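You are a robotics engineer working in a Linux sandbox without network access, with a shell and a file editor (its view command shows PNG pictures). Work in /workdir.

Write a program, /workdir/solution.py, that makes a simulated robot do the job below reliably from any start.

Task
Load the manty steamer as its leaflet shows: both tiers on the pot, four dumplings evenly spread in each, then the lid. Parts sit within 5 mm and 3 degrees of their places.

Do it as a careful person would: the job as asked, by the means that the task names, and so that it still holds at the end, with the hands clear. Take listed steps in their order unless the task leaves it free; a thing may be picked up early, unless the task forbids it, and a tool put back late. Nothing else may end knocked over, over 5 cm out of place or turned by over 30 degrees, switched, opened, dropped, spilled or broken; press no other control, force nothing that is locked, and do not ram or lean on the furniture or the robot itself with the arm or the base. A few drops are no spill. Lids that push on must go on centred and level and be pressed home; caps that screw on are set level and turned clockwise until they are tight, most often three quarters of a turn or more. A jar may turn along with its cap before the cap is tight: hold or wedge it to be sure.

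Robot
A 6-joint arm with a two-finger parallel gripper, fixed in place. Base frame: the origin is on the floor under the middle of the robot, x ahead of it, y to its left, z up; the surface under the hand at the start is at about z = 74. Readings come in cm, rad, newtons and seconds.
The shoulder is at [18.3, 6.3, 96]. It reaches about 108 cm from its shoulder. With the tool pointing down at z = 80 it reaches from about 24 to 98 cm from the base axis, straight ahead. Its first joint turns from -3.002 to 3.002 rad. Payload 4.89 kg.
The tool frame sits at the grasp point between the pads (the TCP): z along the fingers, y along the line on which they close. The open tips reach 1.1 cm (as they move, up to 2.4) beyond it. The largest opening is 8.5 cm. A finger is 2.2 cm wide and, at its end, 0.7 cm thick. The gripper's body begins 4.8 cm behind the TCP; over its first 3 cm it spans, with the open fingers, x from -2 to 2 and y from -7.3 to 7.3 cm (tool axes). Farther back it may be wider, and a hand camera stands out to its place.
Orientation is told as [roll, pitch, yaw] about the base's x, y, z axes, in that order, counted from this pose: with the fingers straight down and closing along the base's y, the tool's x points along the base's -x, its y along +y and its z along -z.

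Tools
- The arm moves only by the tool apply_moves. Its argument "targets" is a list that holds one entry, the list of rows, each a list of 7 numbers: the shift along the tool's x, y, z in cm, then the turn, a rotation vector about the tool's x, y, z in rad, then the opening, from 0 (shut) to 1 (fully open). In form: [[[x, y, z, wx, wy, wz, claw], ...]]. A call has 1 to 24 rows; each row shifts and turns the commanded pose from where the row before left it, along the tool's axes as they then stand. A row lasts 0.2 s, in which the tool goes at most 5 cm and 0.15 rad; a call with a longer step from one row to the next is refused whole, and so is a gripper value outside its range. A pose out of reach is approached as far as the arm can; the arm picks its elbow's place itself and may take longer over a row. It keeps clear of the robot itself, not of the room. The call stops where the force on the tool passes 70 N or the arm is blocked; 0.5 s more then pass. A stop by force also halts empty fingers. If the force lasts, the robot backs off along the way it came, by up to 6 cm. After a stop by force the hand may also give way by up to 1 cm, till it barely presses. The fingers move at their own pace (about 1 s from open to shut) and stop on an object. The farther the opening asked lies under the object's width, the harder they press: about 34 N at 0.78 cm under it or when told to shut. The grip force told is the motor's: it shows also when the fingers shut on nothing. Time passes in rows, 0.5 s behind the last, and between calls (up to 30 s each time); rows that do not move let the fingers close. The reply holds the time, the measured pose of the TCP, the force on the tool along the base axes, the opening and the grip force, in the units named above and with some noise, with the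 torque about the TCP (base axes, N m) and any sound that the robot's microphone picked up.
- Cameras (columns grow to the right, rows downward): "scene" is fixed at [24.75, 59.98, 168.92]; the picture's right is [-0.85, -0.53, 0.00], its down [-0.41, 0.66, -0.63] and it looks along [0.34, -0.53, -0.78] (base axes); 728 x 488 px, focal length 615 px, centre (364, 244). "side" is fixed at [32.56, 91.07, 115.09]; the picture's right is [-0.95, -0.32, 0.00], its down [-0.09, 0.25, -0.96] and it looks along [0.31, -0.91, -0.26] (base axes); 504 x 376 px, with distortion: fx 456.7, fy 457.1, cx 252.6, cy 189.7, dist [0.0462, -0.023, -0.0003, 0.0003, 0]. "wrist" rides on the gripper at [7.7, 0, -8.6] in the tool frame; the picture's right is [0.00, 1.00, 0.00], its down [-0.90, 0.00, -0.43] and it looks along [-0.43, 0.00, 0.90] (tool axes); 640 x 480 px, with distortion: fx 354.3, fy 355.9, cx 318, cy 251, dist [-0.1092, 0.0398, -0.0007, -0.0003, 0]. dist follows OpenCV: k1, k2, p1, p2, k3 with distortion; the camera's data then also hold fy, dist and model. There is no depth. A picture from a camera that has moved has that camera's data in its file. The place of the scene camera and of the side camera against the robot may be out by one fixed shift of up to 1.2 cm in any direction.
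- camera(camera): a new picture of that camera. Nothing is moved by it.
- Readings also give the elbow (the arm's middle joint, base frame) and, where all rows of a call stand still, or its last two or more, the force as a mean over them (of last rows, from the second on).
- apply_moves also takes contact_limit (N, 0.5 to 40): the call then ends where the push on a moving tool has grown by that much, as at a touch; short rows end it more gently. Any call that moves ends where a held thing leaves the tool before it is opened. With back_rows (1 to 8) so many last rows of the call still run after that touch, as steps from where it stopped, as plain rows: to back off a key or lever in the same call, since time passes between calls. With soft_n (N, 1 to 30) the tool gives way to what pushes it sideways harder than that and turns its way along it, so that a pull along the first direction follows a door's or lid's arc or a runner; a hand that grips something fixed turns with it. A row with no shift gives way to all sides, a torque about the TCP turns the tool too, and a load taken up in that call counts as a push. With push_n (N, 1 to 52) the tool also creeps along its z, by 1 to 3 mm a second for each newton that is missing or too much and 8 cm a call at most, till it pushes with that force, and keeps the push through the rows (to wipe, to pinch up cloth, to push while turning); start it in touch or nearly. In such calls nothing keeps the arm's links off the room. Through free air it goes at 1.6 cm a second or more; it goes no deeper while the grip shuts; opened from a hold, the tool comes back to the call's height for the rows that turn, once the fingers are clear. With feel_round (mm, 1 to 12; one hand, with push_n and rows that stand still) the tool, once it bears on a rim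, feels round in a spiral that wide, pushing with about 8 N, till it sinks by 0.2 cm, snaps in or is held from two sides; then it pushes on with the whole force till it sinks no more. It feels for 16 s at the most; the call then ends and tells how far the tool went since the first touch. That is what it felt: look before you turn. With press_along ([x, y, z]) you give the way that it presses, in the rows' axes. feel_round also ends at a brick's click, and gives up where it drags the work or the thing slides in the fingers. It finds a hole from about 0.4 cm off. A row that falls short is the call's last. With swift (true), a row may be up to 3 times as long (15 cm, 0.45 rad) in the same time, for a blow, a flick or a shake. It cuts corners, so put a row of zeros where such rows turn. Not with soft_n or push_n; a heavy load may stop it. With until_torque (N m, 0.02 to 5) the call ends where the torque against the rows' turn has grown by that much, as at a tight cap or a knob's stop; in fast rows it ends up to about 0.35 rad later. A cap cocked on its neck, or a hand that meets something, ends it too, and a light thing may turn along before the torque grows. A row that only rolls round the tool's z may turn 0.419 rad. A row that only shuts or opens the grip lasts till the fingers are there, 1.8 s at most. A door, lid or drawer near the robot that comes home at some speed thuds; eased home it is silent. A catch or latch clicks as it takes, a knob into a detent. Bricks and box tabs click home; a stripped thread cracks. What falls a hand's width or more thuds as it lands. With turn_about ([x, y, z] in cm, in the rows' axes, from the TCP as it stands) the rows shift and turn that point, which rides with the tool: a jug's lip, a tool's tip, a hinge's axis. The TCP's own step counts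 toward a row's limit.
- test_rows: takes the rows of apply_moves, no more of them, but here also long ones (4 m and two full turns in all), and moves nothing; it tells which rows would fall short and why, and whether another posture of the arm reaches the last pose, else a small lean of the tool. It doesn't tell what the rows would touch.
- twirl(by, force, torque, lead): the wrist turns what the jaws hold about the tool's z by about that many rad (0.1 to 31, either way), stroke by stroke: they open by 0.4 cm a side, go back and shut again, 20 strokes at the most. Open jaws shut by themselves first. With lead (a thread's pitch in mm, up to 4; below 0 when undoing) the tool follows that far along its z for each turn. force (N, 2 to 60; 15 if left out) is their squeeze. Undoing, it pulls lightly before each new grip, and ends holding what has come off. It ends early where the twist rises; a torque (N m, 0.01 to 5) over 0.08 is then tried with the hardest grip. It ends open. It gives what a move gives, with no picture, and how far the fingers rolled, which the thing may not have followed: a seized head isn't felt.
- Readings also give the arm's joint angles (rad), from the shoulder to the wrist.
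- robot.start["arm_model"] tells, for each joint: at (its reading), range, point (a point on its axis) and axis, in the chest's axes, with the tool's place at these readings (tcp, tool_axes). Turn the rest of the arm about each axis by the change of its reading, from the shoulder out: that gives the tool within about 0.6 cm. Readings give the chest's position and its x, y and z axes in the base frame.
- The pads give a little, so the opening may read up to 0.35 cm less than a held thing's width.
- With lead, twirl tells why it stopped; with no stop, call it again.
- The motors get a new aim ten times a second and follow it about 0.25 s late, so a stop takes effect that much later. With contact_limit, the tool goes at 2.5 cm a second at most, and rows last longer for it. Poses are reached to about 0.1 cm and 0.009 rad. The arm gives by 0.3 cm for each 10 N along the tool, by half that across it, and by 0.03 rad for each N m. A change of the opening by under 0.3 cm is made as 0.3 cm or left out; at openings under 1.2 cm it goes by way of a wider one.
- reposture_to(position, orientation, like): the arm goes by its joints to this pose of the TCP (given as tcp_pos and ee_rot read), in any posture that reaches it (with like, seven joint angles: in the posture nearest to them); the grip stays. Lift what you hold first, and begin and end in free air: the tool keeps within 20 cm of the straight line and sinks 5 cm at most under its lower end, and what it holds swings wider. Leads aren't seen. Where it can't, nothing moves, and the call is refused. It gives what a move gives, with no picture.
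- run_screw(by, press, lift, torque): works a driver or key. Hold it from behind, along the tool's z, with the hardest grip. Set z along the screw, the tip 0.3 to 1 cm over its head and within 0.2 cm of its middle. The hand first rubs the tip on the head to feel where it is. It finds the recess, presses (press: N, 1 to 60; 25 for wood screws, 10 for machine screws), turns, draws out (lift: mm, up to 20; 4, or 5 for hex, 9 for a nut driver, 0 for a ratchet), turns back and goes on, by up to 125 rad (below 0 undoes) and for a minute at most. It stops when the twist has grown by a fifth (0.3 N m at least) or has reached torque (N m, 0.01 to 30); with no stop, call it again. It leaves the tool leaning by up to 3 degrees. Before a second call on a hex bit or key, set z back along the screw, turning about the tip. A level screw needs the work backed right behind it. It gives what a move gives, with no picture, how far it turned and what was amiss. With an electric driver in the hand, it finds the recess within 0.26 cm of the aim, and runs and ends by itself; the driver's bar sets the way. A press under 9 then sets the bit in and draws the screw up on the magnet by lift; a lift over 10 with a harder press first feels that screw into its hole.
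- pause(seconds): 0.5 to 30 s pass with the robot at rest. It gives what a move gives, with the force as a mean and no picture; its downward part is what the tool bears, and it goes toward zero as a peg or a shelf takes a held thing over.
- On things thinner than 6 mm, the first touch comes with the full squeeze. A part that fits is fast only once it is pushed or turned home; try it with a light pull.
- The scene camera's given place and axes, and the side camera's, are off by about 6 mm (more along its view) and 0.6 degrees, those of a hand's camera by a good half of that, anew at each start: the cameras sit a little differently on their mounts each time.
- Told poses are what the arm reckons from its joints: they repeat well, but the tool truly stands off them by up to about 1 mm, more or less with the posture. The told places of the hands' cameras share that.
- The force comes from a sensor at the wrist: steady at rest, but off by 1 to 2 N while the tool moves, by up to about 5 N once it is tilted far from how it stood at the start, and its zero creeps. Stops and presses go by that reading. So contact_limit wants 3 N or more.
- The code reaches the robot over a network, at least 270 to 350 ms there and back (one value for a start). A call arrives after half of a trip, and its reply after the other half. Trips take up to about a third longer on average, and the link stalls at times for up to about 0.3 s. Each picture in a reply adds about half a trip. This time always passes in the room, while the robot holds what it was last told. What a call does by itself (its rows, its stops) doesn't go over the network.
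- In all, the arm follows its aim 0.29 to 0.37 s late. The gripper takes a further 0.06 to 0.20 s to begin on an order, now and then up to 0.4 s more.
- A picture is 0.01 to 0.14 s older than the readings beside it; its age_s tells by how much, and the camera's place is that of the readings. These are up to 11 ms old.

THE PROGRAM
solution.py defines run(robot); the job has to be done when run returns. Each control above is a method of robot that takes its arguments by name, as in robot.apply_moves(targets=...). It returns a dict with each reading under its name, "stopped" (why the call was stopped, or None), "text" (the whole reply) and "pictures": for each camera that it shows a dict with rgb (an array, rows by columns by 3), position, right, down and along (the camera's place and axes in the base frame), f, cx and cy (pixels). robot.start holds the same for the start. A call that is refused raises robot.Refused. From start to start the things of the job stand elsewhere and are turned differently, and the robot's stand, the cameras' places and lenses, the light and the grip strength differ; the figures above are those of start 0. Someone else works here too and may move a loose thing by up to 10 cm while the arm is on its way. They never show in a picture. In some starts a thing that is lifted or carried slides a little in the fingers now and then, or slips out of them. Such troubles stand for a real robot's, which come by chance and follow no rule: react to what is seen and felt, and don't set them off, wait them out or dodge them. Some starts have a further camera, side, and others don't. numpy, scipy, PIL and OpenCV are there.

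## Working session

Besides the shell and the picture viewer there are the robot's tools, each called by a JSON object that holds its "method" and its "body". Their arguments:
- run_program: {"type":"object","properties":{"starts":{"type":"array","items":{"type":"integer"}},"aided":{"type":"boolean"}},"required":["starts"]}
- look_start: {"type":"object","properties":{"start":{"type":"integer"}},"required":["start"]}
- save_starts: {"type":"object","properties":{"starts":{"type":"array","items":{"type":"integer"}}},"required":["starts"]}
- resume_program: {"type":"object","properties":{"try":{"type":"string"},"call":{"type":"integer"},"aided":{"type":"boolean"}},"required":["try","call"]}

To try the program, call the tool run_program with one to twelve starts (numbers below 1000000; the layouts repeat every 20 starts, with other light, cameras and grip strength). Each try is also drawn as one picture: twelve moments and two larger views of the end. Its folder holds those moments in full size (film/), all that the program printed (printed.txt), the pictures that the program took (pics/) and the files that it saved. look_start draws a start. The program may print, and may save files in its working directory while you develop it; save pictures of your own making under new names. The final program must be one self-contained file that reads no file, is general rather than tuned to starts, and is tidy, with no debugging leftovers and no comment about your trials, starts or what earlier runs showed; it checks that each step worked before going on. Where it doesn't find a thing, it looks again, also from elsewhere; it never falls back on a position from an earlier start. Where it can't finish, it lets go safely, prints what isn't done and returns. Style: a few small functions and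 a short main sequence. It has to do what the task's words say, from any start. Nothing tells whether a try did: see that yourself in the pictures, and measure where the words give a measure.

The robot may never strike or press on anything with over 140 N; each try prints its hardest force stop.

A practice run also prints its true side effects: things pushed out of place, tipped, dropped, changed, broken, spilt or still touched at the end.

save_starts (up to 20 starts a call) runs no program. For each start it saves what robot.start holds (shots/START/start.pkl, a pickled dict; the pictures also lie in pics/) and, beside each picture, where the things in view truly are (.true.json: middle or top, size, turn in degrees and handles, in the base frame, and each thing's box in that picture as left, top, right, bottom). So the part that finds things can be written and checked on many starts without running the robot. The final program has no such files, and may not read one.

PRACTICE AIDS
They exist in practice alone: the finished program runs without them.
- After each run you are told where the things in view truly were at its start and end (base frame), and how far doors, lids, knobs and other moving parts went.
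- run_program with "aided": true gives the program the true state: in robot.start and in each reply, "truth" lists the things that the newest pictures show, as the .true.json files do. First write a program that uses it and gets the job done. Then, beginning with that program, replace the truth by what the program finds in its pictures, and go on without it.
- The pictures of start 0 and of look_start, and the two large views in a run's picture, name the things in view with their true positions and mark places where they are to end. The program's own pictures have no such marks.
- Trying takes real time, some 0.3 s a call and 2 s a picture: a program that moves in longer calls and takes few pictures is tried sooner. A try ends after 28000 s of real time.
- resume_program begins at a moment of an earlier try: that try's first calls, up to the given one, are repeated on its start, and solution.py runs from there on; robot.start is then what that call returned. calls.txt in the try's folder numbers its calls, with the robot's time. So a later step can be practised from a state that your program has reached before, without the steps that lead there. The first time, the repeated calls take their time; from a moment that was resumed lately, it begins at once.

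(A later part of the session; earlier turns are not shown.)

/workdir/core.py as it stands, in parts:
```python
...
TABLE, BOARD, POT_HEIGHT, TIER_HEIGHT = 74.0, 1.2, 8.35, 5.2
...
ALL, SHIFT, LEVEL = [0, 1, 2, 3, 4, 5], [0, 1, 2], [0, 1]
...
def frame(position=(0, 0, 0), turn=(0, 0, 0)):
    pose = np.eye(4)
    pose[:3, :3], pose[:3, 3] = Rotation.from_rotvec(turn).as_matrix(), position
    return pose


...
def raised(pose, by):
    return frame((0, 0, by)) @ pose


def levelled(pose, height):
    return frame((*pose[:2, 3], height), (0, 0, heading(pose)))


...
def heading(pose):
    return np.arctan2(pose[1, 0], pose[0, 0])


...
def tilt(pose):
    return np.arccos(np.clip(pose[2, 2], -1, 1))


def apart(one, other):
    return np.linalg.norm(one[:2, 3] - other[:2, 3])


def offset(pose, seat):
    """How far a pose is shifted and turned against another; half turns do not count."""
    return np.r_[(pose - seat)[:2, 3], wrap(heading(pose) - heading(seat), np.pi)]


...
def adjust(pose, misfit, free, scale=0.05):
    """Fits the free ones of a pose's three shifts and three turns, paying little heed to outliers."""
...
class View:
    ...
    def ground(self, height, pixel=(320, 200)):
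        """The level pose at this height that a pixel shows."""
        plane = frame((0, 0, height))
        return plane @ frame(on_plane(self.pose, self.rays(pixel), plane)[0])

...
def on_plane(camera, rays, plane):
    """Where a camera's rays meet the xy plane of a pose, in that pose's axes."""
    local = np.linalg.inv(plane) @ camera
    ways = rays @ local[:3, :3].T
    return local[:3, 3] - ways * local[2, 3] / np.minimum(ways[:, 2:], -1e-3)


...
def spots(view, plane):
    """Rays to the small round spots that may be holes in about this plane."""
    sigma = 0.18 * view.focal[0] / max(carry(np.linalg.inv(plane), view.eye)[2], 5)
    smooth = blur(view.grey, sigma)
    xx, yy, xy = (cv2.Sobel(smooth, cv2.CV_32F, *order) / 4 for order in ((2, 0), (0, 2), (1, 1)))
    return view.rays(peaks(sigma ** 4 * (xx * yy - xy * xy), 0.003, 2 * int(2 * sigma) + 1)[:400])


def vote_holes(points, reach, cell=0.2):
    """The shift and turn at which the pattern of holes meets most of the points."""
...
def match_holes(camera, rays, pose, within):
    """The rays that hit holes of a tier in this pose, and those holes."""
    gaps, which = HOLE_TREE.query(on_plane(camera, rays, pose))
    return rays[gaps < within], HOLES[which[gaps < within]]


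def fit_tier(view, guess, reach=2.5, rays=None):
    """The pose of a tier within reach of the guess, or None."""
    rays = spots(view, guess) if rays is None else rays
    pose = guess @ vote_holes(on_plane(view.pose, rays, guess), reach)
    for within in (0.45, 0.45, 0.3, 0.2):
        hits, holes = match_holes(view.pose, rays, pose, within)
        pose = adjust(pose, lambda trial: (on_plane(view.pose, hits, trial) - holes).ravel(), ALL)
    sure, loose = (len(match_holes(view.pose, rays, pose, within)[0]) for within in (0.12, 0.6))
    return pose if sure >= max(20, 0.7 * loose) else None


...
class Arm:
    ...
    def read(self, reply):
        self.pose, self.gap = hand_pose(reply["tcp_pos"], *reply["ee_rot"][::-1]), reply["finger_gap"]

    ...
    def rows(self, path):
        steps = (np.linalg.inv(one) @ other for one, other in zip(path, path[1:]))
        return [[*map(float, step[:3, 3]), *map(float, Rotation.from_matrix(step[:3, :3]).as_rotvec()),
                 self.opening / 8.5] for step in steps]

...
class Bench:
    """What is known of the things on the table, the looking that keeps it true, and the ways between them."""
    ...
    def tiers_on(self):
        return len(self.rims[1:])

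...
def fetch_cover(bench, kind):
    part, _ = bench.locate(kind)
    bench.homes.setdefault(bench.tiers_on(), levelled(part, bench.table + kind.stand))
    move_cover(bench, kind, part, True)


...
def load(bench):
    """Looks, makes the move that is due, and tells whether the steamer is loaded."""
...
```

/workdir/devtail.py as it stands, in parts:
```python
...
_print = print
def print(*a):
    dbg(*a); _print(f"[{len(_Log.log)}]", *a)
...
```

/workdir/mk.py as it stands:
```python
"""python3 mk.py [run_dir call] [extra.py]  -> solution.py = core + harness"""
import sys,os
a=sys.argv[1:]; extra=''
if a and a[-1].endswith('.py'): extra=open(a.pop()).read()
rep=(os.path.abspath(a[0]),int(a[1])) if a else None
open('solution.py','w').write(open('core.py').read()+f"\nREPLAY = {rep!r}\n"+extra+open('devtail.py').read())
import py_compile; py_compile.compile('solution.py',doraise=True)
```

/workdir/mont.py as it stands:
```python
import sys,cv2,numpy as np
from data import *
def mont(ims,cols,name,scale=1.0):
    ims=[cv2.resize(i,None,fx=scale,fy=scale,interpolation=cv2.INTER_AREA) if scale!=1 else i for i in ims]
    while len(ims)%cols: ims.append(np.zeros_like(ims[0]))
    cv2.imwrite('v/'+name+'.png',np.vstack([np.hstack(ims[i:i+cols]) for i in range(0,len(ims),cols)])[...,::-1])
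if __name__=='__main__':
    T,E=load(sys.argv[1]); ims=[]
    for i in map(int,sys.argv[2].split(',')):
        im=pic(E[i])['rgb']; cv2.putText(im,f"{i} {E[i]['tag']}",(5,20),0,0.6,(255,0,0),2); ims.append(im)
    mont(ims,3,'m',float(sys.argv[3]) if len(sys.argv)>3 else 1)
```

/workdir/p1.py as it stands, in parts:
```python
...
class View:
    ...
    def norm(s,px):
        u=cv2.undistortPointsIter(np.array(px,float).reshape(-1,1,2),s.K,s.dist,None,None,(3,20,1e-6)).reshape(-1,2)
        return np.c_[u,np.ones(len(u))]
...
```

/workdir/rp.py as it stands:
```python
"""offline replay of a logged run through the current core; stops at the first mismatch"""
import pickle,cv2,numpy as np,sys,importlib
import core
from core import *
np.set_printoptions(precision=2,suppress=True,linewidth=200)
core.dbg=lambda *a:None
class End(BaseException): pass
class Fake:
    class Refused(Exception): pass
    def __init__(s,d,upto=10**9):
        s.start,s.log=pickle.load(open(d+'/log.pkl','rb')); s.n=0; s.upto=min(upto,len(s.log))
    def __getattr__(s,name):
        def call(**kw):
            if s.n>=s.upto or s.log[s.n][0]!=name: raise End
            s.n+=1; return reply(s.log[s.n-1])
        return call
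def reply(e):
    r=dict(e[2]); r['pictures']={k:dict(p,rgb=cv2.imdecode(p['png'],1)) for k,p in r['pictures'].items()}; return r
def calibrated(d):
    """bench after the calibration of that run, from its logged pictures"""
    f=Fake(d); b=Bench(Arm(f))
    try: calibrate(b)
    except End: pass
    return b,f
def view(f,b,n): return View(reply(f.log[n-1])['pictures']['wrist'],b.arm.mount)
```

{"method": "run_program", "body": {"starts": [40,41,42,43]}}

```text
start 40: the program ran to its end; ended at 629 s after 367 calls; force stops 0; side effects: none; picture: runs/017_start40/film.png
truly, at the start (base frame, cm): steamer pot middle [52.6, -13.4, 78.2], turned -88.0 degrees; steamer tier middle [42.0, 12.5, 76.8], turned -90.0 degrees; frozen dumpling middle [46.0, -31.0, 76.9], turned -87.0 degrees; frozen dumpling middle [47.4, -39.5, 76.9], turned 44.0 degrees; frozen dumpling middle [44.6, -47.2, 76.9], turned -176.0 degrees; frozen dumpling middle [47.1, -57.6, 76.9], turned -157.0 degrees; steamer tier middle [63.0, 12.5, 76.8], turned -90.0 degrees; frozen dumpling middle [37.7, -27.1, 76.3], turned 52.0 degrees; frozen dumpling middle [31.3, -39.3, 76.3], turned 96.0 degrees; frozen dumpling middle [36.8, -47.2, 76.9], turned 12.0 degrees; frozen dumpling middle [33.4, -54.6, 76.9], turned 36.0 degrees; steamer lid middle [63.7, -36.8, 76.9], turned -88.0 degrees; steamer leaflet middle [87.6, 21.8, 88.3], turned -99.0 degrees
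truly, at the end (base frame, cm): steamer pot middle [52.3, -14.0, 78.2], turned -88.0 degrees; steamer tier middle [52.3, -13.9, 84.3], turned -87.0 degrees; frozen dumpling middle [55.7, -16.9, 83.6], turned -175.0 degrees; frozen dumpling middle [49.2, -17.3, 83.6], turned 155.0 degrees; frozen dumpling middle [55.4, -10.4, 83.6], turned -76.0 degrees; frozen dumpling middle [49.5, -17.4, 88.2], turned -35.0 degrees; steamer tier middle [52.5, -14.0, 88.9], turned -86.0 degrees; frozen dumpling middle [49.0, -10.8, 88.2], turned 97.0 degrees; frozen dumpling middle [56.0, -17.1, 88.2], turned 64.0 degrees; frozen dumpling middle [49.0, -10.8, 83.6], turned 42.0 degrees; frozen dumpling middle [55.5, -10.5, 88.2], turned -13.0 degrees; steamer lid middle [52.4, -13.9, 93.6], turned -55.0 degrees
truly, parts that move: pink bun box left inner wall turns from 90 (shut) to 0 (open) degrees: 0 at the start, 0 to 0 on the way, 0 at the end; pink bun box left wall top turns from 90 (shut) to 0 (open) degrees: 0 at the start, 0 to 0 on the way, 0 at the end; pink bun box right wall top turns from 90 (shut) to 0 (open) degrees: 0 at the start, 0 to 0 on the way, 0 at the end; pink bun box right outer wall turns from 90 (shut) to 0 (open) degrees: 0 at the start, 0 to 0 on the way, 0 at the end; pink bun box right inner wall turns from 90 (shut) to 0 (open) degrees: 0 at the start, 0 to 0 on the way, 0 at the end; pink bun box front wall turns from 90 (shut) to 0 (open) degrees: 0 at the start, 0 to 0 on the way, 0 at the end
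   dropped in fetch_cover>move_cover>put_cover row 8 of 13 near [47.43, -20.66, 89.53]
[40] Setback: it has slipped out of the fingers.
   dropped in fetch_cover>move_cover>put_cover row 6 of 13 near [50.04, -14.17, 89.48]
[70] Setback: it has slipped out of the fingers.
[262] Setback: what looked like a dumpling is none.
[318] Setback: what looked like a dumpling is none.

start 41: the program ran to its end; ended at 597 s after 313 calls; force stops 0; side effects: none; picture: runs/017_start41/film.png
truly, at the start (base frame, cm): steamer pot middle [55.5, -24.7, 78.2], turned -87.0 degrees; steamer tier middle [35.8, 7.6, 76.8], turned -92.0 degrees; frozen dumpling middle [38.9, -34.4, 76.9], turned -133.0 degrees; frozen dumpling middle [39.9, -43.8, 76.9], turned 96.0 degrees; frozen dumpling middle [39.6, -52.2, 76.9], turned -176.0 degrees; frozen dumpling middle [40.6, -65.3, 76.2], turned -143.0 degrees; steamer tier middle [56.8, 9.4, 76.8], turned -93.0 degrees; frozen dumpling middle [29.5, -35.2, 76.9], turned 14.0 degrees; frozen dumpling middle [31.5, -43.1, 76.9], turned 139.0 degrees; frozen dumpling middle [31.8, -52.2, 76.9], turned 12.0 degrees; frozen dumpling middle [26.0, -62.8, 76.2], turned 29.0 degrees; steamer lid middle [57.8, -51.0, 76.9], turned 159.0 degrees; steamer leaflet middle [81.2, 10.1, 88.3], turned -95.0 degrees; light switch rocker middle [93.5, 30.0, 114.3], turned to 7.0 degrees (shut -7.0, open 7.0)
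truly, at the end (base frame, cm): steamer pot middle [55.6, -24.7, 78.2], turned -88.0 degrees; steamer tier middle [55.8, -24.8, 88.9], turned -88.0 degrees; frozen dumpling middle [59.3, -28.1, 88.2], turned -113.0 degrees; frozen dumpling middle [59.2, -27.8, 83.6], turned 116.0 degrees; frozen dumpling middle [52.6, -28.0, 83.6], turned -85.0 degrees; frozen dumpling middle [52.5, -21.5, 83.6], turned -90.0 degrees; steamer tier middle [55.7, -24.7, 84.3], turned -88.0 degrees; frozen dumpling middle [52.6, -28.2, 88.2], turned 130.0 degrees; frozen dumpling middle [58.9, -21.6, 88.2], turned 78.0 degrees; frozen dumpling middle [59.0, -21.3, 83.6], turned -37.0 degrees; frozen dumpling middle [52.5, -21.7, 88.2], turned 157.0 degrees; steamer lid middle [55.7, -24.7, 93.6], turned -170.0 degrees; bun box leaflet middle [86.4, -36.0, 88.3], turned -90.0 degrees
truly, parts that move: light switch rocker turns from -7 (shut) to 7 (open) degrees: 7 at the start, 7 to 7 on the way, 7 at the end; pink bun box left front ear turns from 90 (shut) to 0 (open) degrees: -0 at the start, -0 to -0 on the way, -0 at the end; pink bun box front wall turns from 90 (shut) to 0 (open) degrees: 0 at the start, 0 to 0 on the way, 0 at the end
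   dropped in fetch_cover>move_cover>put_cover row 6 of 15 near [51.02, -18.26, 89.36]
[34] Setback: it has slipped out of the fingers.
   dropped in fetch_cover>move_cover>put_cover row 14 of 16 near [60.85, -17.41, 89.26]
[48] Setback: it has slipped out of the fingers.
[77] Setback: the fingers were stopped on the way to the tier.
[86] Setback: the fingers were stopped on the way to the tier.

start 42: the program ran to its end; ended at 587 s after 312 calls; force stops 0; side effects: none; picture: runs/017_start42/film.png
truly, at the start (base frame, cm): steamer pot middle [70.4, -19.1, 78.2], turned 8.0 degrees; steamer tier middle [51.2, 8.0, 76.8], turned -87.0 degrees; frozen dumpling middle [56.0, -35.4, 76.9], turned -72.0 degrees; frozen dumpling middle [57.1, -44.8, 76.9], turned 44.0 degrees; frozen dumpling middle [54.6, -52.2, 76.9], turned -176.0 degrees; frozen dumpling middle [56.0, -62.5, 76.9], turned 39.0 degrees; steamer tier middle [75.9, 2.6, 76.8], turned -178.0 degrees; frozen dumpling middle [46.8, -37.4, 76.9], turned -82.0 degrees; frozen dumpling middle [46.8, -44.8, 76.9], turned -35.0 degrees; frozen dumpling middle [46.8, -52.2, 76.9], turned 12.0 degrees; frozen dumpling middle [41.0, -64.3, 75.7], turned -76.0 degrees; steamer lid middle [74.5, -44.2, 76.9], turned 160.0 degrees; dumpling board middle [50.7, -48.5, 74.6], turned -90.0 degrees
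truly, at the end (base frame, cm): steamer pot middle [70.5, -19.2, 78.2], turned 8.0 degrees; steamer tier middle [70.5, -19.2, 88.9], turned -173.0 degrees; frozen dumpling middle [73.4, -15.4, 83.6], turned -152.0 degrees; frozen dumpling middle [74.3, -22.0, 83.6], turned 64.0 degrees; frozen dumpling middle [66.9, -16.2, 83.6], turned -176.0 degrees; frozen dumpling middle [66.9, -16.4, 88.2], turned 68.0 degrees; steamer tier middle [70.5, -19.1, 84.3], turned -173.0 degrees; frozen dumpling middle [67.7, -22.8, 83.6], turned 29.0 degrees; frozen dumpling middle [73.4, -15.6, 88.2], turned -106.0 degrees; frozen dumpling middle [74.2, -22.2, 88.2], turned 41.0 degrees; frozen dumpling middle [67.7, -22.9, 88.2], turned 73.0 degrees; steamer lid middle [70.5, -19.1, 93.6], turned -162.0 degrees
   dropped in fetch_cover>move_cover>put_cover row 10 of 18 near [56.3, -10.76, 94.08]
[130] Setback: it has slipped out of the fingers.
   dropped in fetch_cover>move_cover>put_cover row 4 of 16 near [73.95, -41.0, 99.75]
[272] Setback: it has slipped out of the fingers.

start 43: the program ran to its end; ended at 546 s after 312 calls; force stops 0; side effects: none; picture: runs/017_start43/film.png
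truly, at the start (base frame, cm): steamer pot middle [69.6, -15.8, 78.2], turned -89.0 degrees; steamer tier middle [51.8, 11.3, 76.8], turned -95.0 degrees; frozen dumpling middle [54.6, -32.4, 76.9], turned 90.0 degrees; frozen dumpling middle [54.6, -39.8, 76.9], turned 137.0 degrees; frozen dumpling middle [54.6, -47.2, 76.9], turned -176.0 degrees; frozen dumpling middle [60.4, -59.2, 75.7], turned -74.0 degrees; steamer tier middle [75.2, 13.3, 76.8], turned -95.0 degrees; frozen dumpling middle [41.4, -32.2, 76.3], turned 102.0 degrees; frozen dumpling middle [46.8, -39.8, 76.9], turned -35.0 degrees; frozen dumpling middle [46.8, -47.2, 76.9], turned 12.0 degrees; frozen dumpling middle [44.1, -58.1, 76.9], turned -35.0 degrees; steamer lid middle [74.3, -43.7, 76.9], turned -97.0 degrees; dumpling board middle [50.7, -43.5, 74.6], turned -90.0 degrees
truly, at the end (base frame, cm): steamer pot middle [69.6, -15.9, 78.2], turned -89.0 degrees; steamer tier middle [69.6, -15.9, 84.3], turned -89.0 degrees; frozen dumpling middle [72.9, -19.1, 83.6], turned 97.0 degrees; frozen dumpling middle [66.4, -19.3, 83.6], turned 57.0 degrees; frozen dumpling middle [72.8, -12.6, 83.6], turned -66.0 degrees; frozen dumpling middle [72.9, -12.6, 88.2], turned 36.0 degrees; steamer tier middle [69.8, -16.0, 88.9], turned -88.0 degrees; frozen dumpling middle [66.4, -12.8, 88.2], turned 65.0 degrees; frozen dumpling middle [73.0, -19.2, 88.2], turned -15.0 degrees; frozen dumpling middle [66.5, -19.5, 88.2], turned -57.0 degrees; frozen dumpling middle [66.2, -12.7, 83.6], turned -5.0 degrees; steamer lid middle [69.8, -16.0, 93.6], turned -65.0 degrees
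truly, parts that move: pink bun box right front ear turns from 90 (shut) to 0 (open) degrees: -0 at the start, -0 to -0 on the way, -0 at the end
   dropped in fetch_cover>move_cover>put_cover row 8 of 14 near [65.37, -19.78, 89.64]
[49] Setback: it has slipped out of the fingers.
   dropped in check_cover>move_cover>put_cover row 7 of 12 near [67.58, 8.81, 84.25]
[59] Setback: it has slipped out of the fingers.
[260] Setback: the tier is no longer where it was.
[275] Setback: the lid is no longer where it was.
```

```bash
cd /workdir && for s in 40 41 42 43; do echo == $s; grep -E "#" runs/017_start$s/log.txt | grep -v refit | cut -c1-150; done; python3 - <<'E'
import json,glob
for s in (100,0):
    for f in glob.glob(f'shots/{s}/**/*scene*.true.json',recursive=True)[:1]:
        t=json.load(open(f)); print(s,f); print(str(t)[:1500])
E
```

```text
== 40
   # Setback: it has slipped out of the fingers.
   # cover [9.56 0.35 0.96 0.33 8.34] [0.35 0.96 8.34]
   # in hand [-0.    0.08 -0.09] [0.34 0.06 0.29]
   # rest True [ 0.26 -0.02  0.01 -0.03]
   # Setback: it has slipped out of the fingers.
   # in hand [ 0.15 -0.17 -0.44] [-1.33 -0.28 -1.55]
   # rest True [ 0.1  -0.01  0.02 -0.  ]
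   # cover [ 0.2  -0.05  0.09 -0.05  0.01] [-0.05  0.09  0.01]
   # fill 0.10/1 0.12/1 0.10/1 0.21/1
   # in hand [-0.    0.12 -0.08] [0.19 0.24 0.29]
   # rest True [ 0.18 -0.01 -0.01  0.  ]
   # cover [ 0.26  0.03  0.04 -0.06  0.03] [-0.03  0.16  0.05]
   # size_up [155.47   0.36  -0.2   -0.91  59.98 -73.03  75.38   0.33   0.47   0.52   0.47]
   # Setback: what looked like a dumpling is none.
   # straighten [-0.03  0.16  0.05]
   # in hand NONE
   # rest True NONE
   # cover [ 0.14  0.18 -0.11 -0.04  1.21] [0.12 0.   1.23]
   # size_up [  6.1   -0.05   0.09   0.99  51.54 -88.42  76.42   0.54   0.6    0.65   0.51]
   # Setback: what looked like a dumpling is none.
   # fill 0.08/1 0.20/1 0.07/1 0.12/2
   # in hand [ 0.07 -0.02  0.  ] [ 0.39  0.1  -0.  ]
   # rest True [ 0.25 -0.01  0.02 -0.02]
   # cover [ 1.31 -0.09  0.1   0.1  86.74] [ 0.02  0.13 88.01]
== 41
   # Setback: it has slipped out of the fingers.
   # Setback: it has slipped out of the fingers.
   # cover [8.51 0.05 0.96 0.48 0.72] [0.05 0.96 0.72]
   # in hand NONE
   # rest True NONE
   # Setback: the fingers were stopped on the way to the tier.
   # Setback: the fingers were stopped on the way to the tier.
   # in hand [ 0.   -0.07  0.04] [0.33 0.52 0.07]
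   # rest True [ 0.23 -0.03 -0.05  0.08]
   # cover [ 0.33 -0.04 -0.02  0.05  0.01] [-0.04 -0.02  0.01]
   # fill 0.17/2 0.07/0 0.07/3 0.09/2
   # in hand [-0.01  0.1  -0.07] [ 0.14 -0.52 -0.59]
   # rest True [0.38 0.09 0.08 0.11]
   # cover [0.42 0.14 0.15 0.04 0.14] [0.12 0.14 0.16]
   # straighten [0.12 0.15 0.13]
   # in hand NONE
   # rest True NONE
   # cover [ 0.44  0.21 -0.16  0.    0.22] [ 0.18 -0.16  0.24]
   # fill 0.23/2 0.14/0 0.27/2 0.30/1
   # in hand [ 0.11 -0.    0.  ] [-0.09  0.25  0.  ]
   # rest True [ 0.04 -0.09  0.04  0.06]
   # cover [ 0.96 -0.09  0.13  0.19 88.26] [ 0.1  -0.02 88.5 ]
== 42
   # in hand [ 0.13 -0.   -0.02] [ 0.21 -0.04  0.98]
   # rest True [0.09 0.07 0.05 0.01]
   # cover [0.2  0.08 0.08 0.03 0.04] [0.08 0.08 0.04]
   # fill 0.08/1 0.05/1 0.09/1 0.14/1
   # Setback: it has slipped out of the fingers.
   # fill 0.08/1 0.07/1 0.09/2 0.14/2
   # in hand [0.01 0.09 0.02] [ 0.41 -0.27 -0.16]
   # rest True [0.28 0.1  0.07 0.  ]
   # cover [ 0.28  0.06  0.06 -0.01 -0.27] [ 0.14  0.11 -0.19]
   # straighten [ 0.14  0.11 -0.17]
   # in hand NONE
   # rest True NONE
   # cover [ 0.25  0.01 -0.18 -0.   -0.96] [ 0.09 -0.14 -0.88]
   # fill 0.18/1 0.03/1 0.16/2 0.14/1
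   # Setback: it has slipped out of the fingers.
   # fill 0.19/1 0.05/1 0.17/2 0.17/1
   # in hand [-0.15 -0.12 -0.02] [ 0.35 -0.34 -0.  ]
   # rest True [0.32 0.01 0.01 0.02]
   # cover [ 0.55 -0.03  0.1   0.13 -6.63] [ 0.09 -0.02 -7.5 ]
== 43
   # Setback: it has slipped out of the fingers.
   # cover [ 0.54 -0.72  6.49  1.02 22.43] [-0.72  6.49 22.43]
   # Setback: it has slipped out of the fingers.
   # in hand [-0.12  0.16  0.03] [ 0.21 -0.31 -1.61]
   # rest True [0.34 0.   0.03 0.03]
   # cover [ 0.31  0.02  0.04 -0.01 -0.08] [ 0.02  0.04 -0.08]
   # fill 0.08/1 0.06/1 0.06/2 0.05/1
   # in hand [ 0.07  0.01 -0.24] [ 0.83 -0.06  0.67]
   # rest True [ 0.32  0.13 -0.1   0.04]
   # cover [ 0.32  0.17 -0.11 -0.02  0.25] [ 0.19 -0.06  0.2 ]
   # straighten [ 0.19 -0.06  0.2 ]
   # Setback: the tier is no longer where it was.
   # cover [ 0.45  0.18 -0.11 -0.01  0.26] [ 0.2  -0.06  0.2 ]
   # fill 0.11/1 0.11/1 0.05/2 0.07/0
   # Setback: the lid is no longer where it was.
   # fill 0.12/2 0.12/1 0.06/2 0.07/1
   # in hand [-0.04  0.07 -0.04] [ 0.1  -0.11  0.  ]
   # rest True [0.11 0.06 0.02 0.02]
   # cover [ 1.75  0.03  0.06  0.18 88.31] [ 0.22 -0.01 88.5 ]
100 shots/100/pics/000_scene.true.json
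{'time_s': 0.0, 'things': [{'name': 'steamer pot', 'centre': [52.6, -13.4, 78.2], 'size': [23.8, 18.3, 8.5], 'yaw': -88.0, 'tilt': 0, 'foot_top_z': [74.0, 82.5], 'box': [394, 177, 491, 277]}, {'name': 'steamer tier', 'centre': [42.0, 12.5, 76.8], 'size': [23.8, 18.3, 5.6], 'yaw': -90.0, 'tilt': 0, 'foot_top_z': [74.0, 79.6], 'box': [377, 296, 488, 419]}, {'name': 'frozen dumpling', 'centre': [46.0, -31.0, 76.9], 'size': [4.6, 4.6, 3.4], 'yaw': -87.0, 'tilt': 0, 'foot_top_z': [75.2, 78.6], 'box': [492, 182, 515, 201]}, {'name': 'frozen dumpling', 'centre': [47.4, -39.5, 76.9], 'size': [4.6, 4.6, 3.4], 'yaw': 44.0, 'tilt': 0, 'foot_top_z': [75.2, 78.6], 'box': [501, 156, 523, 175]}, {'name': 'frozen dumpling', 'centre': [44.6, -47.2, 76.9], 'size': [4.6, 4.6, 3.4], 'yaw': -176.0, 'tilt': 0, 'foot_top_z': [75.2, 78.6], 'box': [525, 140, 547, 158]}, {'name': 'frozen dumpling', 'centre': [47.1, -57.6, 76.9], 'size': [4.6, 4.6, 3.4], 'yaw': -157.0, 'tilt': 0, 'foot_top_z': [75.2, 78.6], 'box': [531, 111, 551, 129]}, {'name': 'steamer tier', 'centre': [63.0, 12.5, 76.8], 'size': [23.8, 18.3, 5.6], 'yaw': -90.0, 'tilt': 0, 'foot_top_z': [74.0, 79.6], 'box': [272, 251, 377, 360]}, {'name': 'frozen dumpling', 'centre': [37.7, -27.1, 76.3], 'size': [4.6, 4.6, 3.4], 'yaw': 52.0, 'tilt': 31, 'foot_top_z': [73.2, 79.4], 'box': [523, 207, 547, 230]}, {'name': 'frozen dumpling', 'centre': [31.3, -39.3, 76.3], 'size': [4.6, 4.6, 3.4], 'yaw': 96.0, 'tilt': 31, 'foot_top_z': [73.5, 79.1], 'box'
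0 shots/0/pics/000_scene.true.json
{'time_s': 0.0, 'things': [{'name': 'steamer pot', 'centre': [52.6, -13.4, 78.2], 'size': [23.8, 18.3, 8.5], 'yaw': -88.0, 'tilt': 0, 'foot_top_z': [74.0, 82.5], 'box': [393, 179, 491, 280]}, {'name': 'steamer tier', 'centre': [42.0, 12.5, 76.8], 'size': [23.8, 18.3, 5.6], 'yaw': -90.0, 'tilt': 0, 'foot_top_z': [74.0, 79.6], 'box': [369, 301, 481, 424]}, {'name': 'frozen dumpling', 'centre': [46.0, -31.0, 76.9], 'size': [4.6, 4.6, 3.4], 'yaw': -87.0, 'tilt': 0, 'foot_top_z': [75.2, 78.6], 'box': [495, 185, 518, 205]}, {'name': 'frozen dumpling', 'centre': [47.4, -39.5, 76.9], 'size': [4.6, 4.6, 3.4], 'yaw': 44.0, 'tilt': 0, 'foot_top_z': [75.2, 78.6], 'box': [506, 158, 528, 178]}, {'name': 'frozen dumpling', 'centre': [44.6, -47.2, 76.9], 'size': [4.6, 4.6, 3.4], 'yaw': -176.0, 'tilt': 0, 'foot_top_z': [75.2, 78.6], 'box': [531, 143, 553, 161]}, {'name': 'frozen dumpling', 'centre': [47.1, -57.6, 76.9], 'size': [4.6, 4.6, 3.4], 'yaw': -157.0, 'tilt': 0, 'foot_top_z': [75.2, 78.6], 'box': [539, 113, 560, 131]}, {'name': 'steamer tier', 'centre': [63.0, 12.5, 76.8], 'size': [23.8, 18.3, 5.6], 'yaw': -90.0, 'tilt': 0, 'foot_top_z': [74.0, 79.6], 'box': [267, 251, 372, 360]}, {'name': 'frozen dumpling', 'centre': [37.7, -27.1, 76.3], 'size': [4.6, 4.6, 3.4], 'yaw': 52.0, 'tilt': 31, 'foot_top_z': [73.2, 79.4], 'box': [525, 212, 549, 235]}, {'name': 'frozen dumpling', 'centre': [31.3, -39.3, 76.3], 'size': [4.6, 4.6, 3.4], 'yaw': 96.0, 'tilt': 31, 'foot_top_z': [73.5, 79.1], 'box'
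```

View /workdir/runs/017_start41/film.png

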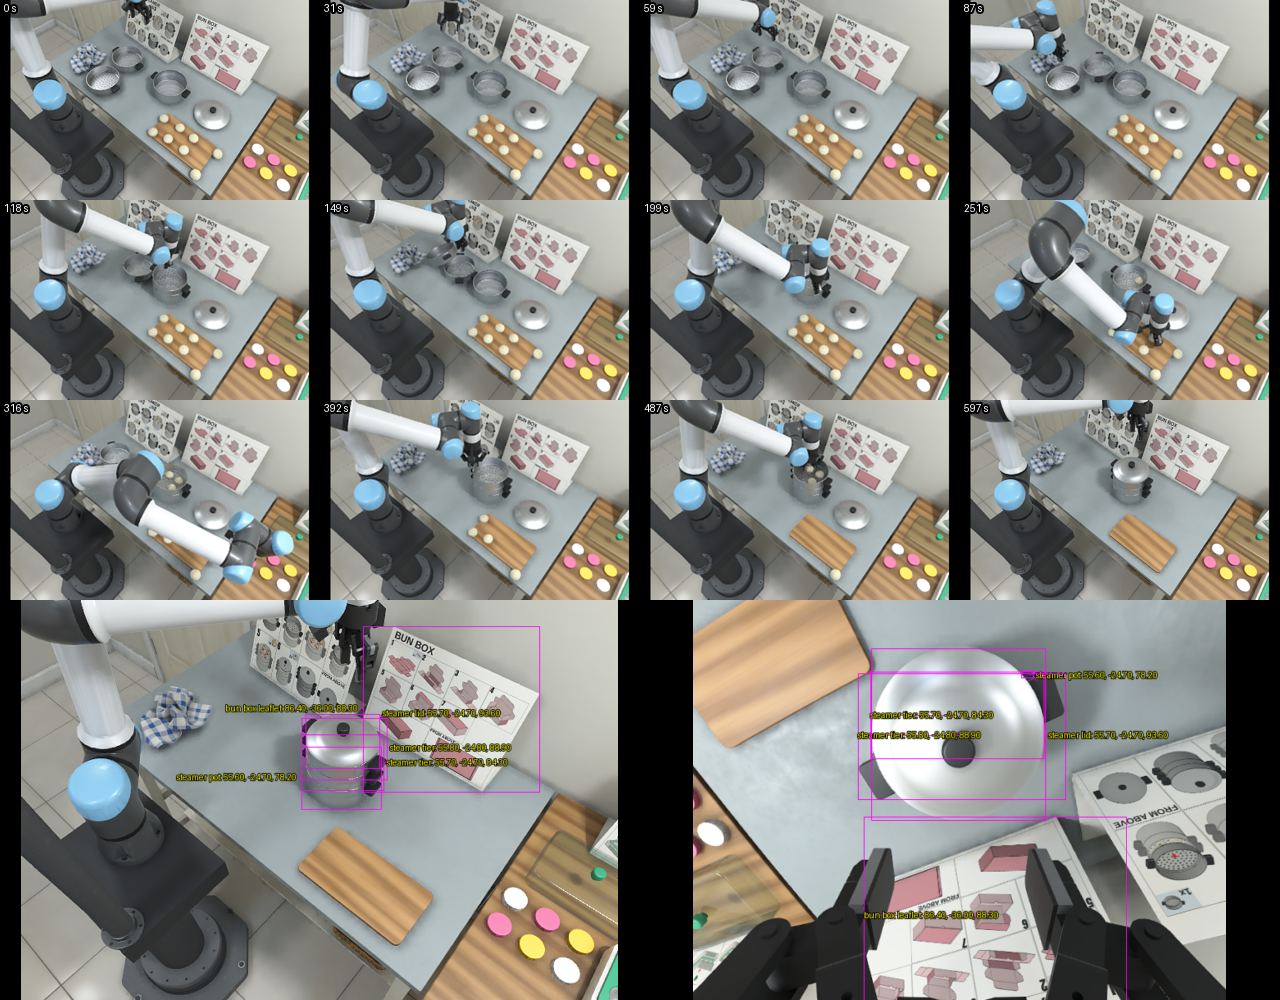

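```bash
cd /workdir && sed -n '/^48 /,/^100 /p' runs/017_start41/log.txt | grep -v reaches | cut -c1-175; grep -n -A12 straighten runs/017_start43/log.txt | cut -c1-150 | head -20;  grep -A14 "# straighten" runs/017_start40/log.txt | cut -c1-150 | head -20
```

```text
48 fetch_cover>move_cover>put_cover n=16 t=106.2 p=[60.79, -17.36, 94.27] r=[  0.   -0.1 -33.8] gap=0.0 F=[-0.3, -0.1, 0.0] M=[0.01, -0.03, 0.0]
   # Setback: it has slipped out of the fingers.
49 withdraw n=4 t=108.0 p=[60.77, -17.35, 104.0] r=[  0.   -0.1 -33.8] gap=0.0 F=[-0.2, -0.5, 0.1] M=[0.06, 0.0, 0.01]
50 check_cover>look_at n=5 t=110.1 p=[56.51, -25.12, 104.08] r=[  0.   -0.1 -24.1] gap=0.0 F=[-0.8, -0.4, 0.4] M=[0.04, -0.12, 0.02]
51 check_cover>look_at>look
   # cover [8.51 0.05 0.96 0.48 0.72] [0.05 0.96 0.72]
53 check_cover>move_cover>pick n=6 t=114.2 p=[60.49, -18.02, 94.34] r=[  7.6   4.3 -33.1] gap=2.47 F=[0.2, -0.7, 1.0] M=[0.05, 0.04, 0.02]
54 check_cover>move_cover>pick>look
55 check_cover>move_cover>pick>take n=4 t=118.3 p=[60.53, -17.15, 88.02] r=[  7.4   3.9 -33.1] gap=2.47 F=[0.2, -0.3, 1.1] M=[0.0, 0.03, 0.02]
56 check_cover>move_cover>pick>take>grip n=1 t=120.0 p=[60.52, -17.14, 88.06] r=[  7.2   3.9 -33.4] gap=0.41 F=[-1.6, 0.2, 1.9] M=[-0.13, -0.04, -0.14]
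58 check_cover>move_cover>put_cover n=15 t=124.4 p=[62.59, 16.48, 82.47] r=[ -1.5  -0.8 -39.2] gap=0.91 F=[2.4, 2.0, 9.5] M=[-0.69, 0.21, 0.16]
59 check_cover>move_cover>put_cover>look
   # in hand NONE
60 check_cover>move_cover>put_cover n=2 t=126.5 p=[62.67, 16.26, 80.97] r=[ -0.9  -0.3 -39.7] gap=1.44 F=[1.6, 2.4, 10.3] M=[-0.78, 0.26, 0.06]
61 check_cover>move_cover>put_cover>lower n=1 t=128.0 p=[62.66, 16.38, 79.89] r=[  0.1  -0.2 -39.9] gap=1.75 F=[0.5, 2.2, 11.1] M=[-0.74, 0.11, 0.06]
62 check_cover>move_cover>put_cover>lower n=9 t=130.5 p=[62.63, 16.37, 78.97] r=[ -1.    0.1 -40.1] gap=1.87 F=[0.7, 2.1, 6.1] M=[-0.5, 0.35, -0.06] STOP: row 8: the force on 
63 check_cover>move_cover>put_cover>look
   # rest True NONE
64 check_cover>move_cover>put_cover>leave>grip n=1 t=133.0 p=[62.66, 16.39, 78.97] r=[ -0.9   0.2 -40.2] gap=2.57 F=[-0.4, -0.5, 0.6] M=[0.07, -0.07, 0.0]
65 check_cover>move_cover>put_cover>leave n=3 t=134.7 p=[62.55, 16.14, 83.81] r=[  0.9   0.8 -39.8] gap=2.57 F=[-0.3, -0.6, 0.3] M=[0.07, -0.04, -0.01]
66 check_cover>look_at n=14 t=138.5 p=[56.41, -25.05, 104.18] r=[ -0.1  -0.3 -24.1] gap=2.57 F=[-0.4, 0.0, 0.4] M=[0.01, -0.02, 0.0]
67 check_cover>look_at>look
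68 locate>look_at n=4 t=141.2 p=[57.33, -25.51, 100.72] r=[  0.1   0.1 -24.1] gap=2.57 F=[-0.5, -0.2, 0.7] M=[0.02, -0.06, 0.02]
69 locate>look_at>look
70 fetch_cover>locate>look_at n=12 t=145.4 p=[58.62, 9.84, 92.49] r=[-0.3  0.4  9.7] gap=2.57 F=[0.0, -0.8, 0.5] M=[0.1, -0.01, 0.01]
71 fetch_cover>locate>look_at>look
72 fetch_cover>locate>look_at n=6 t=148.4 p=[57.67, -1.75, 92.55] r=[ 0.4 -0.1 -1.7] gap=2.57 F=[-0.3, 0.3, 0.5] M=[-0.05, -0.03, 0.01]
73 fetch_cover>locate>look_at>look
75 fetch_cover>move_cover>pick n=6 t=151.9 p=[57.73, 6.87, 85.31] r=[  0.4  -0.6 -12.7] gap=2.57 F=[-0.5, -0.2, 0.6] M=[0.02, -0.08, 0.04]
76 fetch_cover>move_cover>pick>look
77 fetch_cover>move_cover>pick>take n=4 t=154.4 p=[57.8, 6.89, 83.79] r=[  0.5  -0.5 -12.7] gap=2.57 F=[-0.4, 0.2, 1.2] M=[0.1, -0.03, 0.02] STOP: row 2: the force on the tool
   # Setback: the fingers were stopped on the way to the tier.
78 withdraw n=6 t=156.6 p=[57.74, 6.96, 104.0] r=[  0.4  -0.6 -12.7] gap=2.57 F=[-0.5, 0.1, 0.5] M=[-0.02, -0.05, 0.01]
79 locate>look_at n=11 t=159.9 p=[57.47, -25.45, 100.78] r=[  0.    0.1 -23.5] gap=2.57 F=[0.0, 0.0, 0.4] M=[0.0, 0.03, 0.01]
80 locate>look_at>look
81 fetch_cover>locate>look_at n=9 t=163.4 p=[57.88, -1.82, 92.47] r=[-0.4 -0.1 -2.1] gap=2.57 F=[-0.1, -0.5, 0.3] M=[0.06, -0.02, 0.03]
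82 fetch_cover>locate>look_at>look
84 fetch_cover>move_cover>pick n=7 t=167.0 p=[52.3, 6.42, 85.38] r=[-0.1 -0.7 23.3] gap=2.57 F=[-0.2, -0.8, 0.8] M=[0.1, -0.05, 0.02]
85 fetch_cover>move_cover>pick>look
86 fetch_cover>move_cover>pick>take n=4 t=169.3 p=[52.34, 6.42, 84.22] r=[ 0.  -0.7 23.3] gap=2.57 F=[0.0, 0.1, 1.2] M=[0.06, -0.04, 0.03] STOP: row 2: the force on the tool c
   # Setback: the fingers were stopped on the way to the tier.
87 withdraw n=6 t=171.6 p=[52.4, 6.3, 104.03] r=[ 0.3 -0.7 23.3] gap=2.57 F=[-0.9, -0.2, -0.2] M=[0.02, -0.13, -0.01]
88 locate>look_at n=11 t=174.8 p=[57.36, -25.46, 100.76] r=[  0.1   0.  -23.7] gap=2.57 F=[-0.3, 0.2, 0.3] M=[-0.02, -0.02, 0.01]
89 locate>look_at>look
90 fetch_cover>locate>look_at n=9 t=178.3 p=[57.79, -1.87, 92.46] r=[-0.2 -0.1 -2.2] gap=2.57 F=[-0.4, -0.1, 0.8] M=[0.0, -0.05, 0.01]
91 fetch_cover>locate>look_at>look
93 fetch_cover>move_cover>pick n=14 t=183.3 p=[46.98, -2.68, 85.31] r=[  0.6   0.3 -84.5] gap=2.57 F=[-0.2, -0.5, 1.1] M=[0.07, -0.02, 0.04]
94 fetch_cover>move_cover>pick>look
95 fetch_cover>move_cover>pick>take n=4 t=187.5 p=[47.12, -2.74, 78.82] r=[  0.1   0.  -84.5] gap=2.57 F=[-0.6, -0.3, 1.0] M=[0.05, -0.07, 0.02]
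96 fetch_cover>move_cover>pick>take>grip n=1 t=189.3 p=[47.13, -2.75, 78.83] r=[  0.5  -0.2 -84.8] gap=0.41 F=[-0.9, -1.8, 1.3] M=[0.19, -0.21, -0.09]
98 fetch_cover>move_cover>put_cover n=12 t=193.3 p=[50.85, -32.06, 89.31] r=[ -0.2   0.2 -34.6] gap=0.41 F=[0.0, -0.1, -1.5] M=[-0.11, 0.1, 0.01]
99 fetch_cover>move_cover>put_cover>look
   # in hand [ 0.   -0.07  0.04] [0.33 0.52 0.07]
100 fetch_cover>move_cover>put_cover n=2 t=195.3 p=[50.7, -32.0, 88.27] r=[  0.5  -0.1 -34.7] gap=0.41 F=[0.3, 0.0, -1.0] M=[-0.13, 0.15, 0.03]
275:   # straighten [ 0.19 -0.06  0.2 ]
276:257 straighten>move_cover>choose>reaches
277:258 straighten>move_cover>pick>drawn_in>reaches
278:259 straighten>move_cover>pick n=13 t=483.1 p=[78.72, -15.74, 97.55] r=[ -0.2  -0.1 -88.3] gap=2.48 F=[0.3, 0.7, 0.5] M=[-0.08, 0.05, 0.02]
279:260 straighten>move_cover>pick>look
280-   # Setback: the tier is no longer where it was.
281-261 withdraw n=3 t=485.2 p=[78.7, -15.72, 104.04] r=[ -0.1  -0.1 -88.3] gap=2.48 F=[-0.2, -0.1, -0.5] M=[0.02, -0.04, -0.01]
282-262 check_cover>look_at>drawn_in>reaches
283-263 check_cover>look_at n=13 t=489.2 p=[70.56, -15.99, 108.84] r=[  0.1   0.2 -12.8] gap=2.48 F=[0.2, 0.5, -0.1] M=[-0.04, 0.04, 0.0]
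284-264 check_cover>look_at>look
285-   # cover [ 0.45  0.18 -0.11 -0.01  0.26] [ 0.2  -0.06  0.2 ]
286-265 locate>look_at n=4 t=491.8 p=[71.45, -16.32, 110.0] r=[  0.   -0.3 -12.8] gap=2.48 F=[-0.1, 0.6, 0.3] M=[-0.05, -0.05, 0.0]
287-266 locate>look_at>look
288-   # fill 0.11/1 0.11/1 0.05/2 0.07/0
289-267 fetch_cover>locate>look_at>drawn_in>reaches
290-268 fetch_cover>locate>look_at>drawn_in>reaches
291-269 fetch_cover>locate>look_at n=11 t=496.6 p=[75.17, -44.46, 96.08] r=[ -0.3   0.1 -30.5] gap=2.48 F=[0.0, 0.7, 0.1] M=[-0.07, 0.0, 0.0]
   # straighten [-0.03  0.16  0.05]
268 straighten>move_cover>choose>reaches
269 straighten>move_cover>pick n=13 t=490.4 p=[61.15, -13.39, 97.51] r=[ -0.3   0.1 -87.6] gap=2.56 F=[-0.5, 0.5, -0.5] M=[-0.1, -0.08, 0.02]
270 straighten>move_cover>pick>look
271 straighten>move_cover>pick>take n=4 t=494.4 p=[61.22, -13.59, 91.05] r=[  0.1   0.2 -88. ] gap=2.56 F=[-0.5, -0.3, 0.0] M=[0.01, -0.1, 0.01]
272 straighten>move_cover>pick>take>grip n=1 t=496.2 p=[61.2, -13.58, 91.04] r=[ -0.3   0.2 -88. ] gap=0.52 F=[0.2, 0.3, 0.0] M=[-0.03, 0.19, -0.02]
273 straighten>move_cover>put_cover>choose>reaches
274 straighten>move_cover>put_cover n=4 t=498.5 p=[61.12, -13.6, 94.07] r=[  0.    0.1 -88. ] gap=0.48 F=[0.1, 0.5, -4.0] M=[-0.05, -0.26, -0.01]
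275 straighten>move_cover>put_cover>look
   # in hand NONE
276 straighten>move_cover>put_cover n=2 t=500.3 p=[61.21, -13.72, 93.1] r=[  0.    0.1 -88. ] gap=0.52 F=[-0.2, -0.2, -3.4] M=[0.04, -0.29, 0.03]
277 straighten>move_cover>put_cover>lower n=1 t=501.8 p=[61.2, -13.62, 91.83] r=[ -0.5  -0.1 -88.5] gap=0.52 F=[-0.6, -0.1, -3.2] M=[0.05, -0.36, 0.03
278 straighten>move_cover>put_cover>lower n=8 t=503.6 p=[61.28, -13.66, 91.46] r=[ -0.8  -0.4 -88. ] gap=0.52 F=[-0.5, 0.2, -2.0] M=[-0.03, -0.24, 0.0
279 straighten>move_cover>put_cover>look
   # rest True NONE
```

```bash
cd /workdir && cat lm.py; python3 lm.py runs/017_start43 260 1 1 && cp v/m.png v/a.png; python3 lm.py runs/017_start40 270,275,279 0.66 3; ls v | head
```

```text
"""python3 lm.py run calls [scale] [cols]: montage of the logged pictures at these call numbers"""
import sys,pickle,cv2
from mont import mont
st,log=pickle.load(open(sys.argv[1]+'/log.pkl','rb')); ims=[]
for i in map(int,sys.argv[2].split(',')):
    im=cv2.imdecode(list(log[i-1][2]['pictures'].values())[0]['png'],1); cv2.putText(im,str(i),(5,20),0,0.7,(255,0,0),2); ims.append(im)
mont(ims,int(sys.argv[4]) if len(sys.argv)>4 else min(3,len(ims)),'m',float(sys.argv[3]) if len(sys.argv)>3 else 1)
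a.jpg
a.png
b.jpg
crops.pkl
leaf.png
m.png
rect0.png
rect1.png
rect2.png
rect3.png
```

View /workdir/v/m.png

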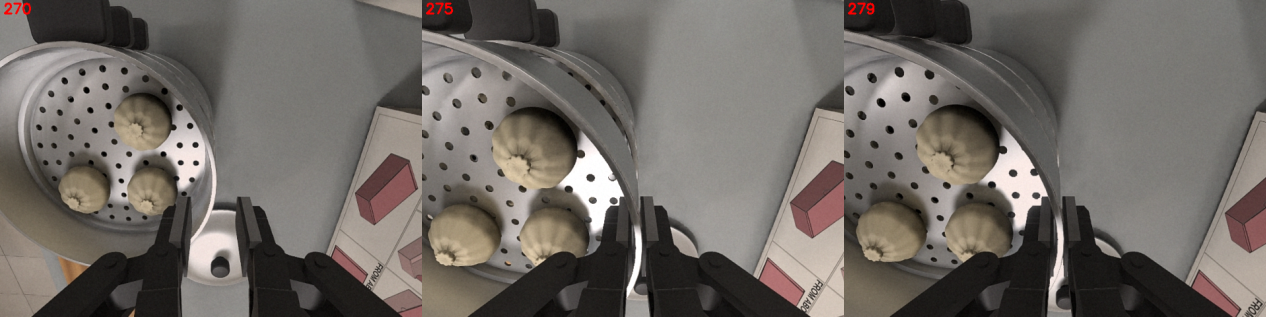

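View /workdir/v/a.png

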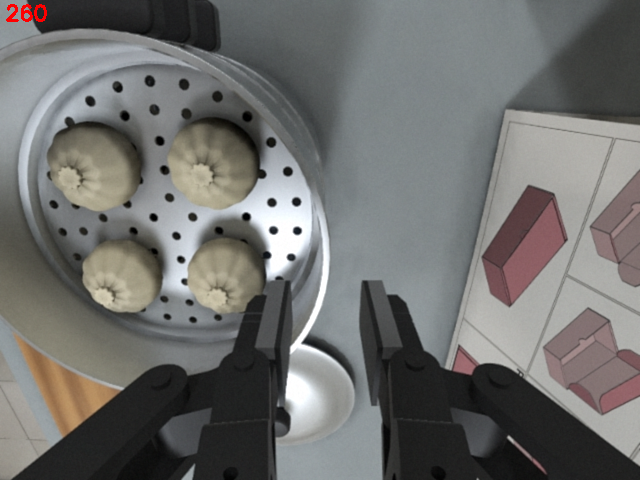

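```bash
cd /workdir && cat > t2.py <<'E'
from rp import *
import core
def fit2(view, guess, reach=2.5):
    rays = spots(view, guess)
    pose = guess @ vote_holes(on_plane(view.pose, rays, guess), reach)
    for within in (0.45, 0.45, 0.3, 0.2):
        hits, holes = match_holes(view.pose, rays, pose, within)
        pose = adjust(pose, lambda trial: (on_plane(view.pose, hits, trial) - holes).ravel(), ALL)
    return pose,[len(match_holes(view.pose, rays, pose, w)[0]) for w in (0.12,0.2, 0.6)],len(rays)
for d,c0,calls in (('runs/017_start43',266,[266,260]),('runs/017_start40',None,[270,275,279]),('runs/017_start41',None,[])):
    b,f=calibrated(d)
    rim=b.known[Stack][0]
    g=levelled(rim,b.table+POT_HEIGHT+9.2-5.2)
    if d.endswith('40'): g[:2,3]=(52.3,-13.9)
    for n in calls:
        v=view(f,b,n); gg=raised(g,3) if n==275 else g
        p,c,k=fit2(v,gg); print(d,n,c,k,(p-gg)[:3,3],np.degrees([tilt(p),offset(p,gg)[2]]))
E
python3 t2.py
```

```text
runs/017_start43 266 [51, 52, 54] 329 [ 0.14 -0.12 -0.02] [0.68 0.7 ]
runs/017_start43 260 [45, 52, 72] 230 [ 0.13 -0.14 -0.06] [0.12 0.67]
runs/017_start40 270 [54, 57, 62] 227 [-0.03  0.13 -0.06] [0.24 1.04]
runs/017_start40 275 [27, 32, 44] 145 [-0.    0.   -0.11] [0.98 1.4 ]
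runs/017_start40 279 [38, 41, 55] 143 [ 0.08 -0.05 -0.06] [0.32 2.22]
```

```bash
cd /workdir && cat > t3.py <<'E'
from rp import *
import core
def fit2(view, guess, reach):
    rays = spots(view, guess)
    pose = guess @ vote_holes(on_plane(view.pose, rays, guess), reach)
    for within in (0.45, 0.45, 0.3, 0.2):
        hits, holes = match_holes(view.pose, rays, pose, within)
        pose = adjust(pose, lambda trial: (on_plane(view.pose, hits, trial) - holes).ravel(), ALL)
    return pose,[len(match_holes(view.pose, rays, pose, w)[0]) for w in (0.12, 0.6)]
out=[]
for d in ('runs/015_start29','runs/015_start31','runs/017_start42'):
    b,f=calibrated(d); rim=b.known[Stack][0]
    true=[levelled(rim,b.table+POT_HEIGHT-0.6+k*4.6) for k in (0,1)]+b.known[Tier]
    looks=[i+1 for i,e in enumerate(f.log) if e[0]=='camera'][::3]
    for n in looks:
        v=view(f,b,n)
        for h in (0.25,3,5.5,7.75,10,12.35,14.5):
            if v.eye[2]-b.table-h<8: continue
            p,(s,l)=fit2(v,v.ground(b.table+h),0.8*(v.eye[2]-b.table-h))
            ok=any(np.linalg.norm((p-t)[:3,3])<0.9 and abs(offset(p,t)[2])<0.06 for t in true)
            out.append((ok,s,l))
            if not ok and s>=20 and s>0.45*l: print(d,n,h,s,l,p[:3,3],np.degrees([tilt(p),heading(p)]))
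out=np.array(out); g=out[(out[:,0]==1)&(out[:,1]>=20)]; print(len(g),np.percentile(g[:,1]/g[:,2],[0,1,5,20,50]))
E
time python3 t3.py
```

```text
runs/017_start42 146 0.25 74 75 [56.55 -3.63 74.27] [ 0.23 63.95]
runs/017_start42 146 3 74 76 [56.55 -3.63 74.27] [ 0.24 63.95]
runs/017_start42 153 0.25 78 78 [56.56 -3.68 74.25] [ 0.19 63.95]
runs/017_start42 248 14.5 23 39 [ 70.66 -19.32  89.23] [0.75 6.1 ]
55 [0.57 0.58 0.79 0.92 0.97]
real	1m4.582s
user	1m3.174s
sys	0m0.700s
```

```bash
cd /workdir && python3 - <<'E'
s=open('core.py').read()
def rep(a,b,n=1):
    global s
    assert s.count(a)==n,(a,s.count(a))
    s=s.replace(a,b)
rep("sure >= max(20, 0.7 * loose)","sure >= max(20, 0.5 * loose)")
rep("bench.homes.setdefault(bench.tiers_on(), levelled(part, bench.table + kind.stand))","bench.homes[bench.tiers_on()] = levelled(part, bench.table + kind.stand)")
open('core.py','w').write(s)
E
cat > inj_l.py <<'E'

_B, _done = [], set()
_init = Bench.__init__
def _new(self, arm): _init(self, arm); _B.append(self)
Bench.__init__ = _new
LEVELS = LEVELS_
def inject(robot, where, kw):
    """drops a cover where it is partly over the stack"""
    b = _B[0]; rows = kw["targets"][0]
    if where.endswith("put_cover") and len(rows) > 8 and b.tiers_on() in LEVELS and b.tiers_on() not in _done and b.arm.held is not None:
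        rng = np.random.default_rng(int(np.asarray(robot.start["pictures"]["wrist"]["rgb"]).sum()) + b.tiers_on())
        D = rng.uniform(10, 17)
        _done.add(b.tiers_on())
        pose = b.arm.pose
        for k, r in enumerate(rows):
            pose = pose @ frame(r[:3], r[3:6])
            if apart(pose @ b.arm.held, b.rims[-1]) < D: break
        new = rows[:k + 1] + [[0.] * 6 + [0.7]] * 2
        reply = robot.apply_moves(targets=[new[:24]])
        _print("   dropped level", b.tiers_on(), "at", round(apart(pose @ b.arm.held, b.rims[-1]), 1), "from the stack")
        robot.apply_moves(targets=[[[0, 0, -2.5, 0, 0, 0, 0.7]] * 2])
        return robot.apply_moves(targets=[[[0.] * 7]])
    return robot.apply_moves(**kw)
E
sed 's/LEVELS_/(0,1,2)/' inj_l.py > inj_tmp.py; python3 mk.py inj_tmp.py
```

```text
(no output)
```

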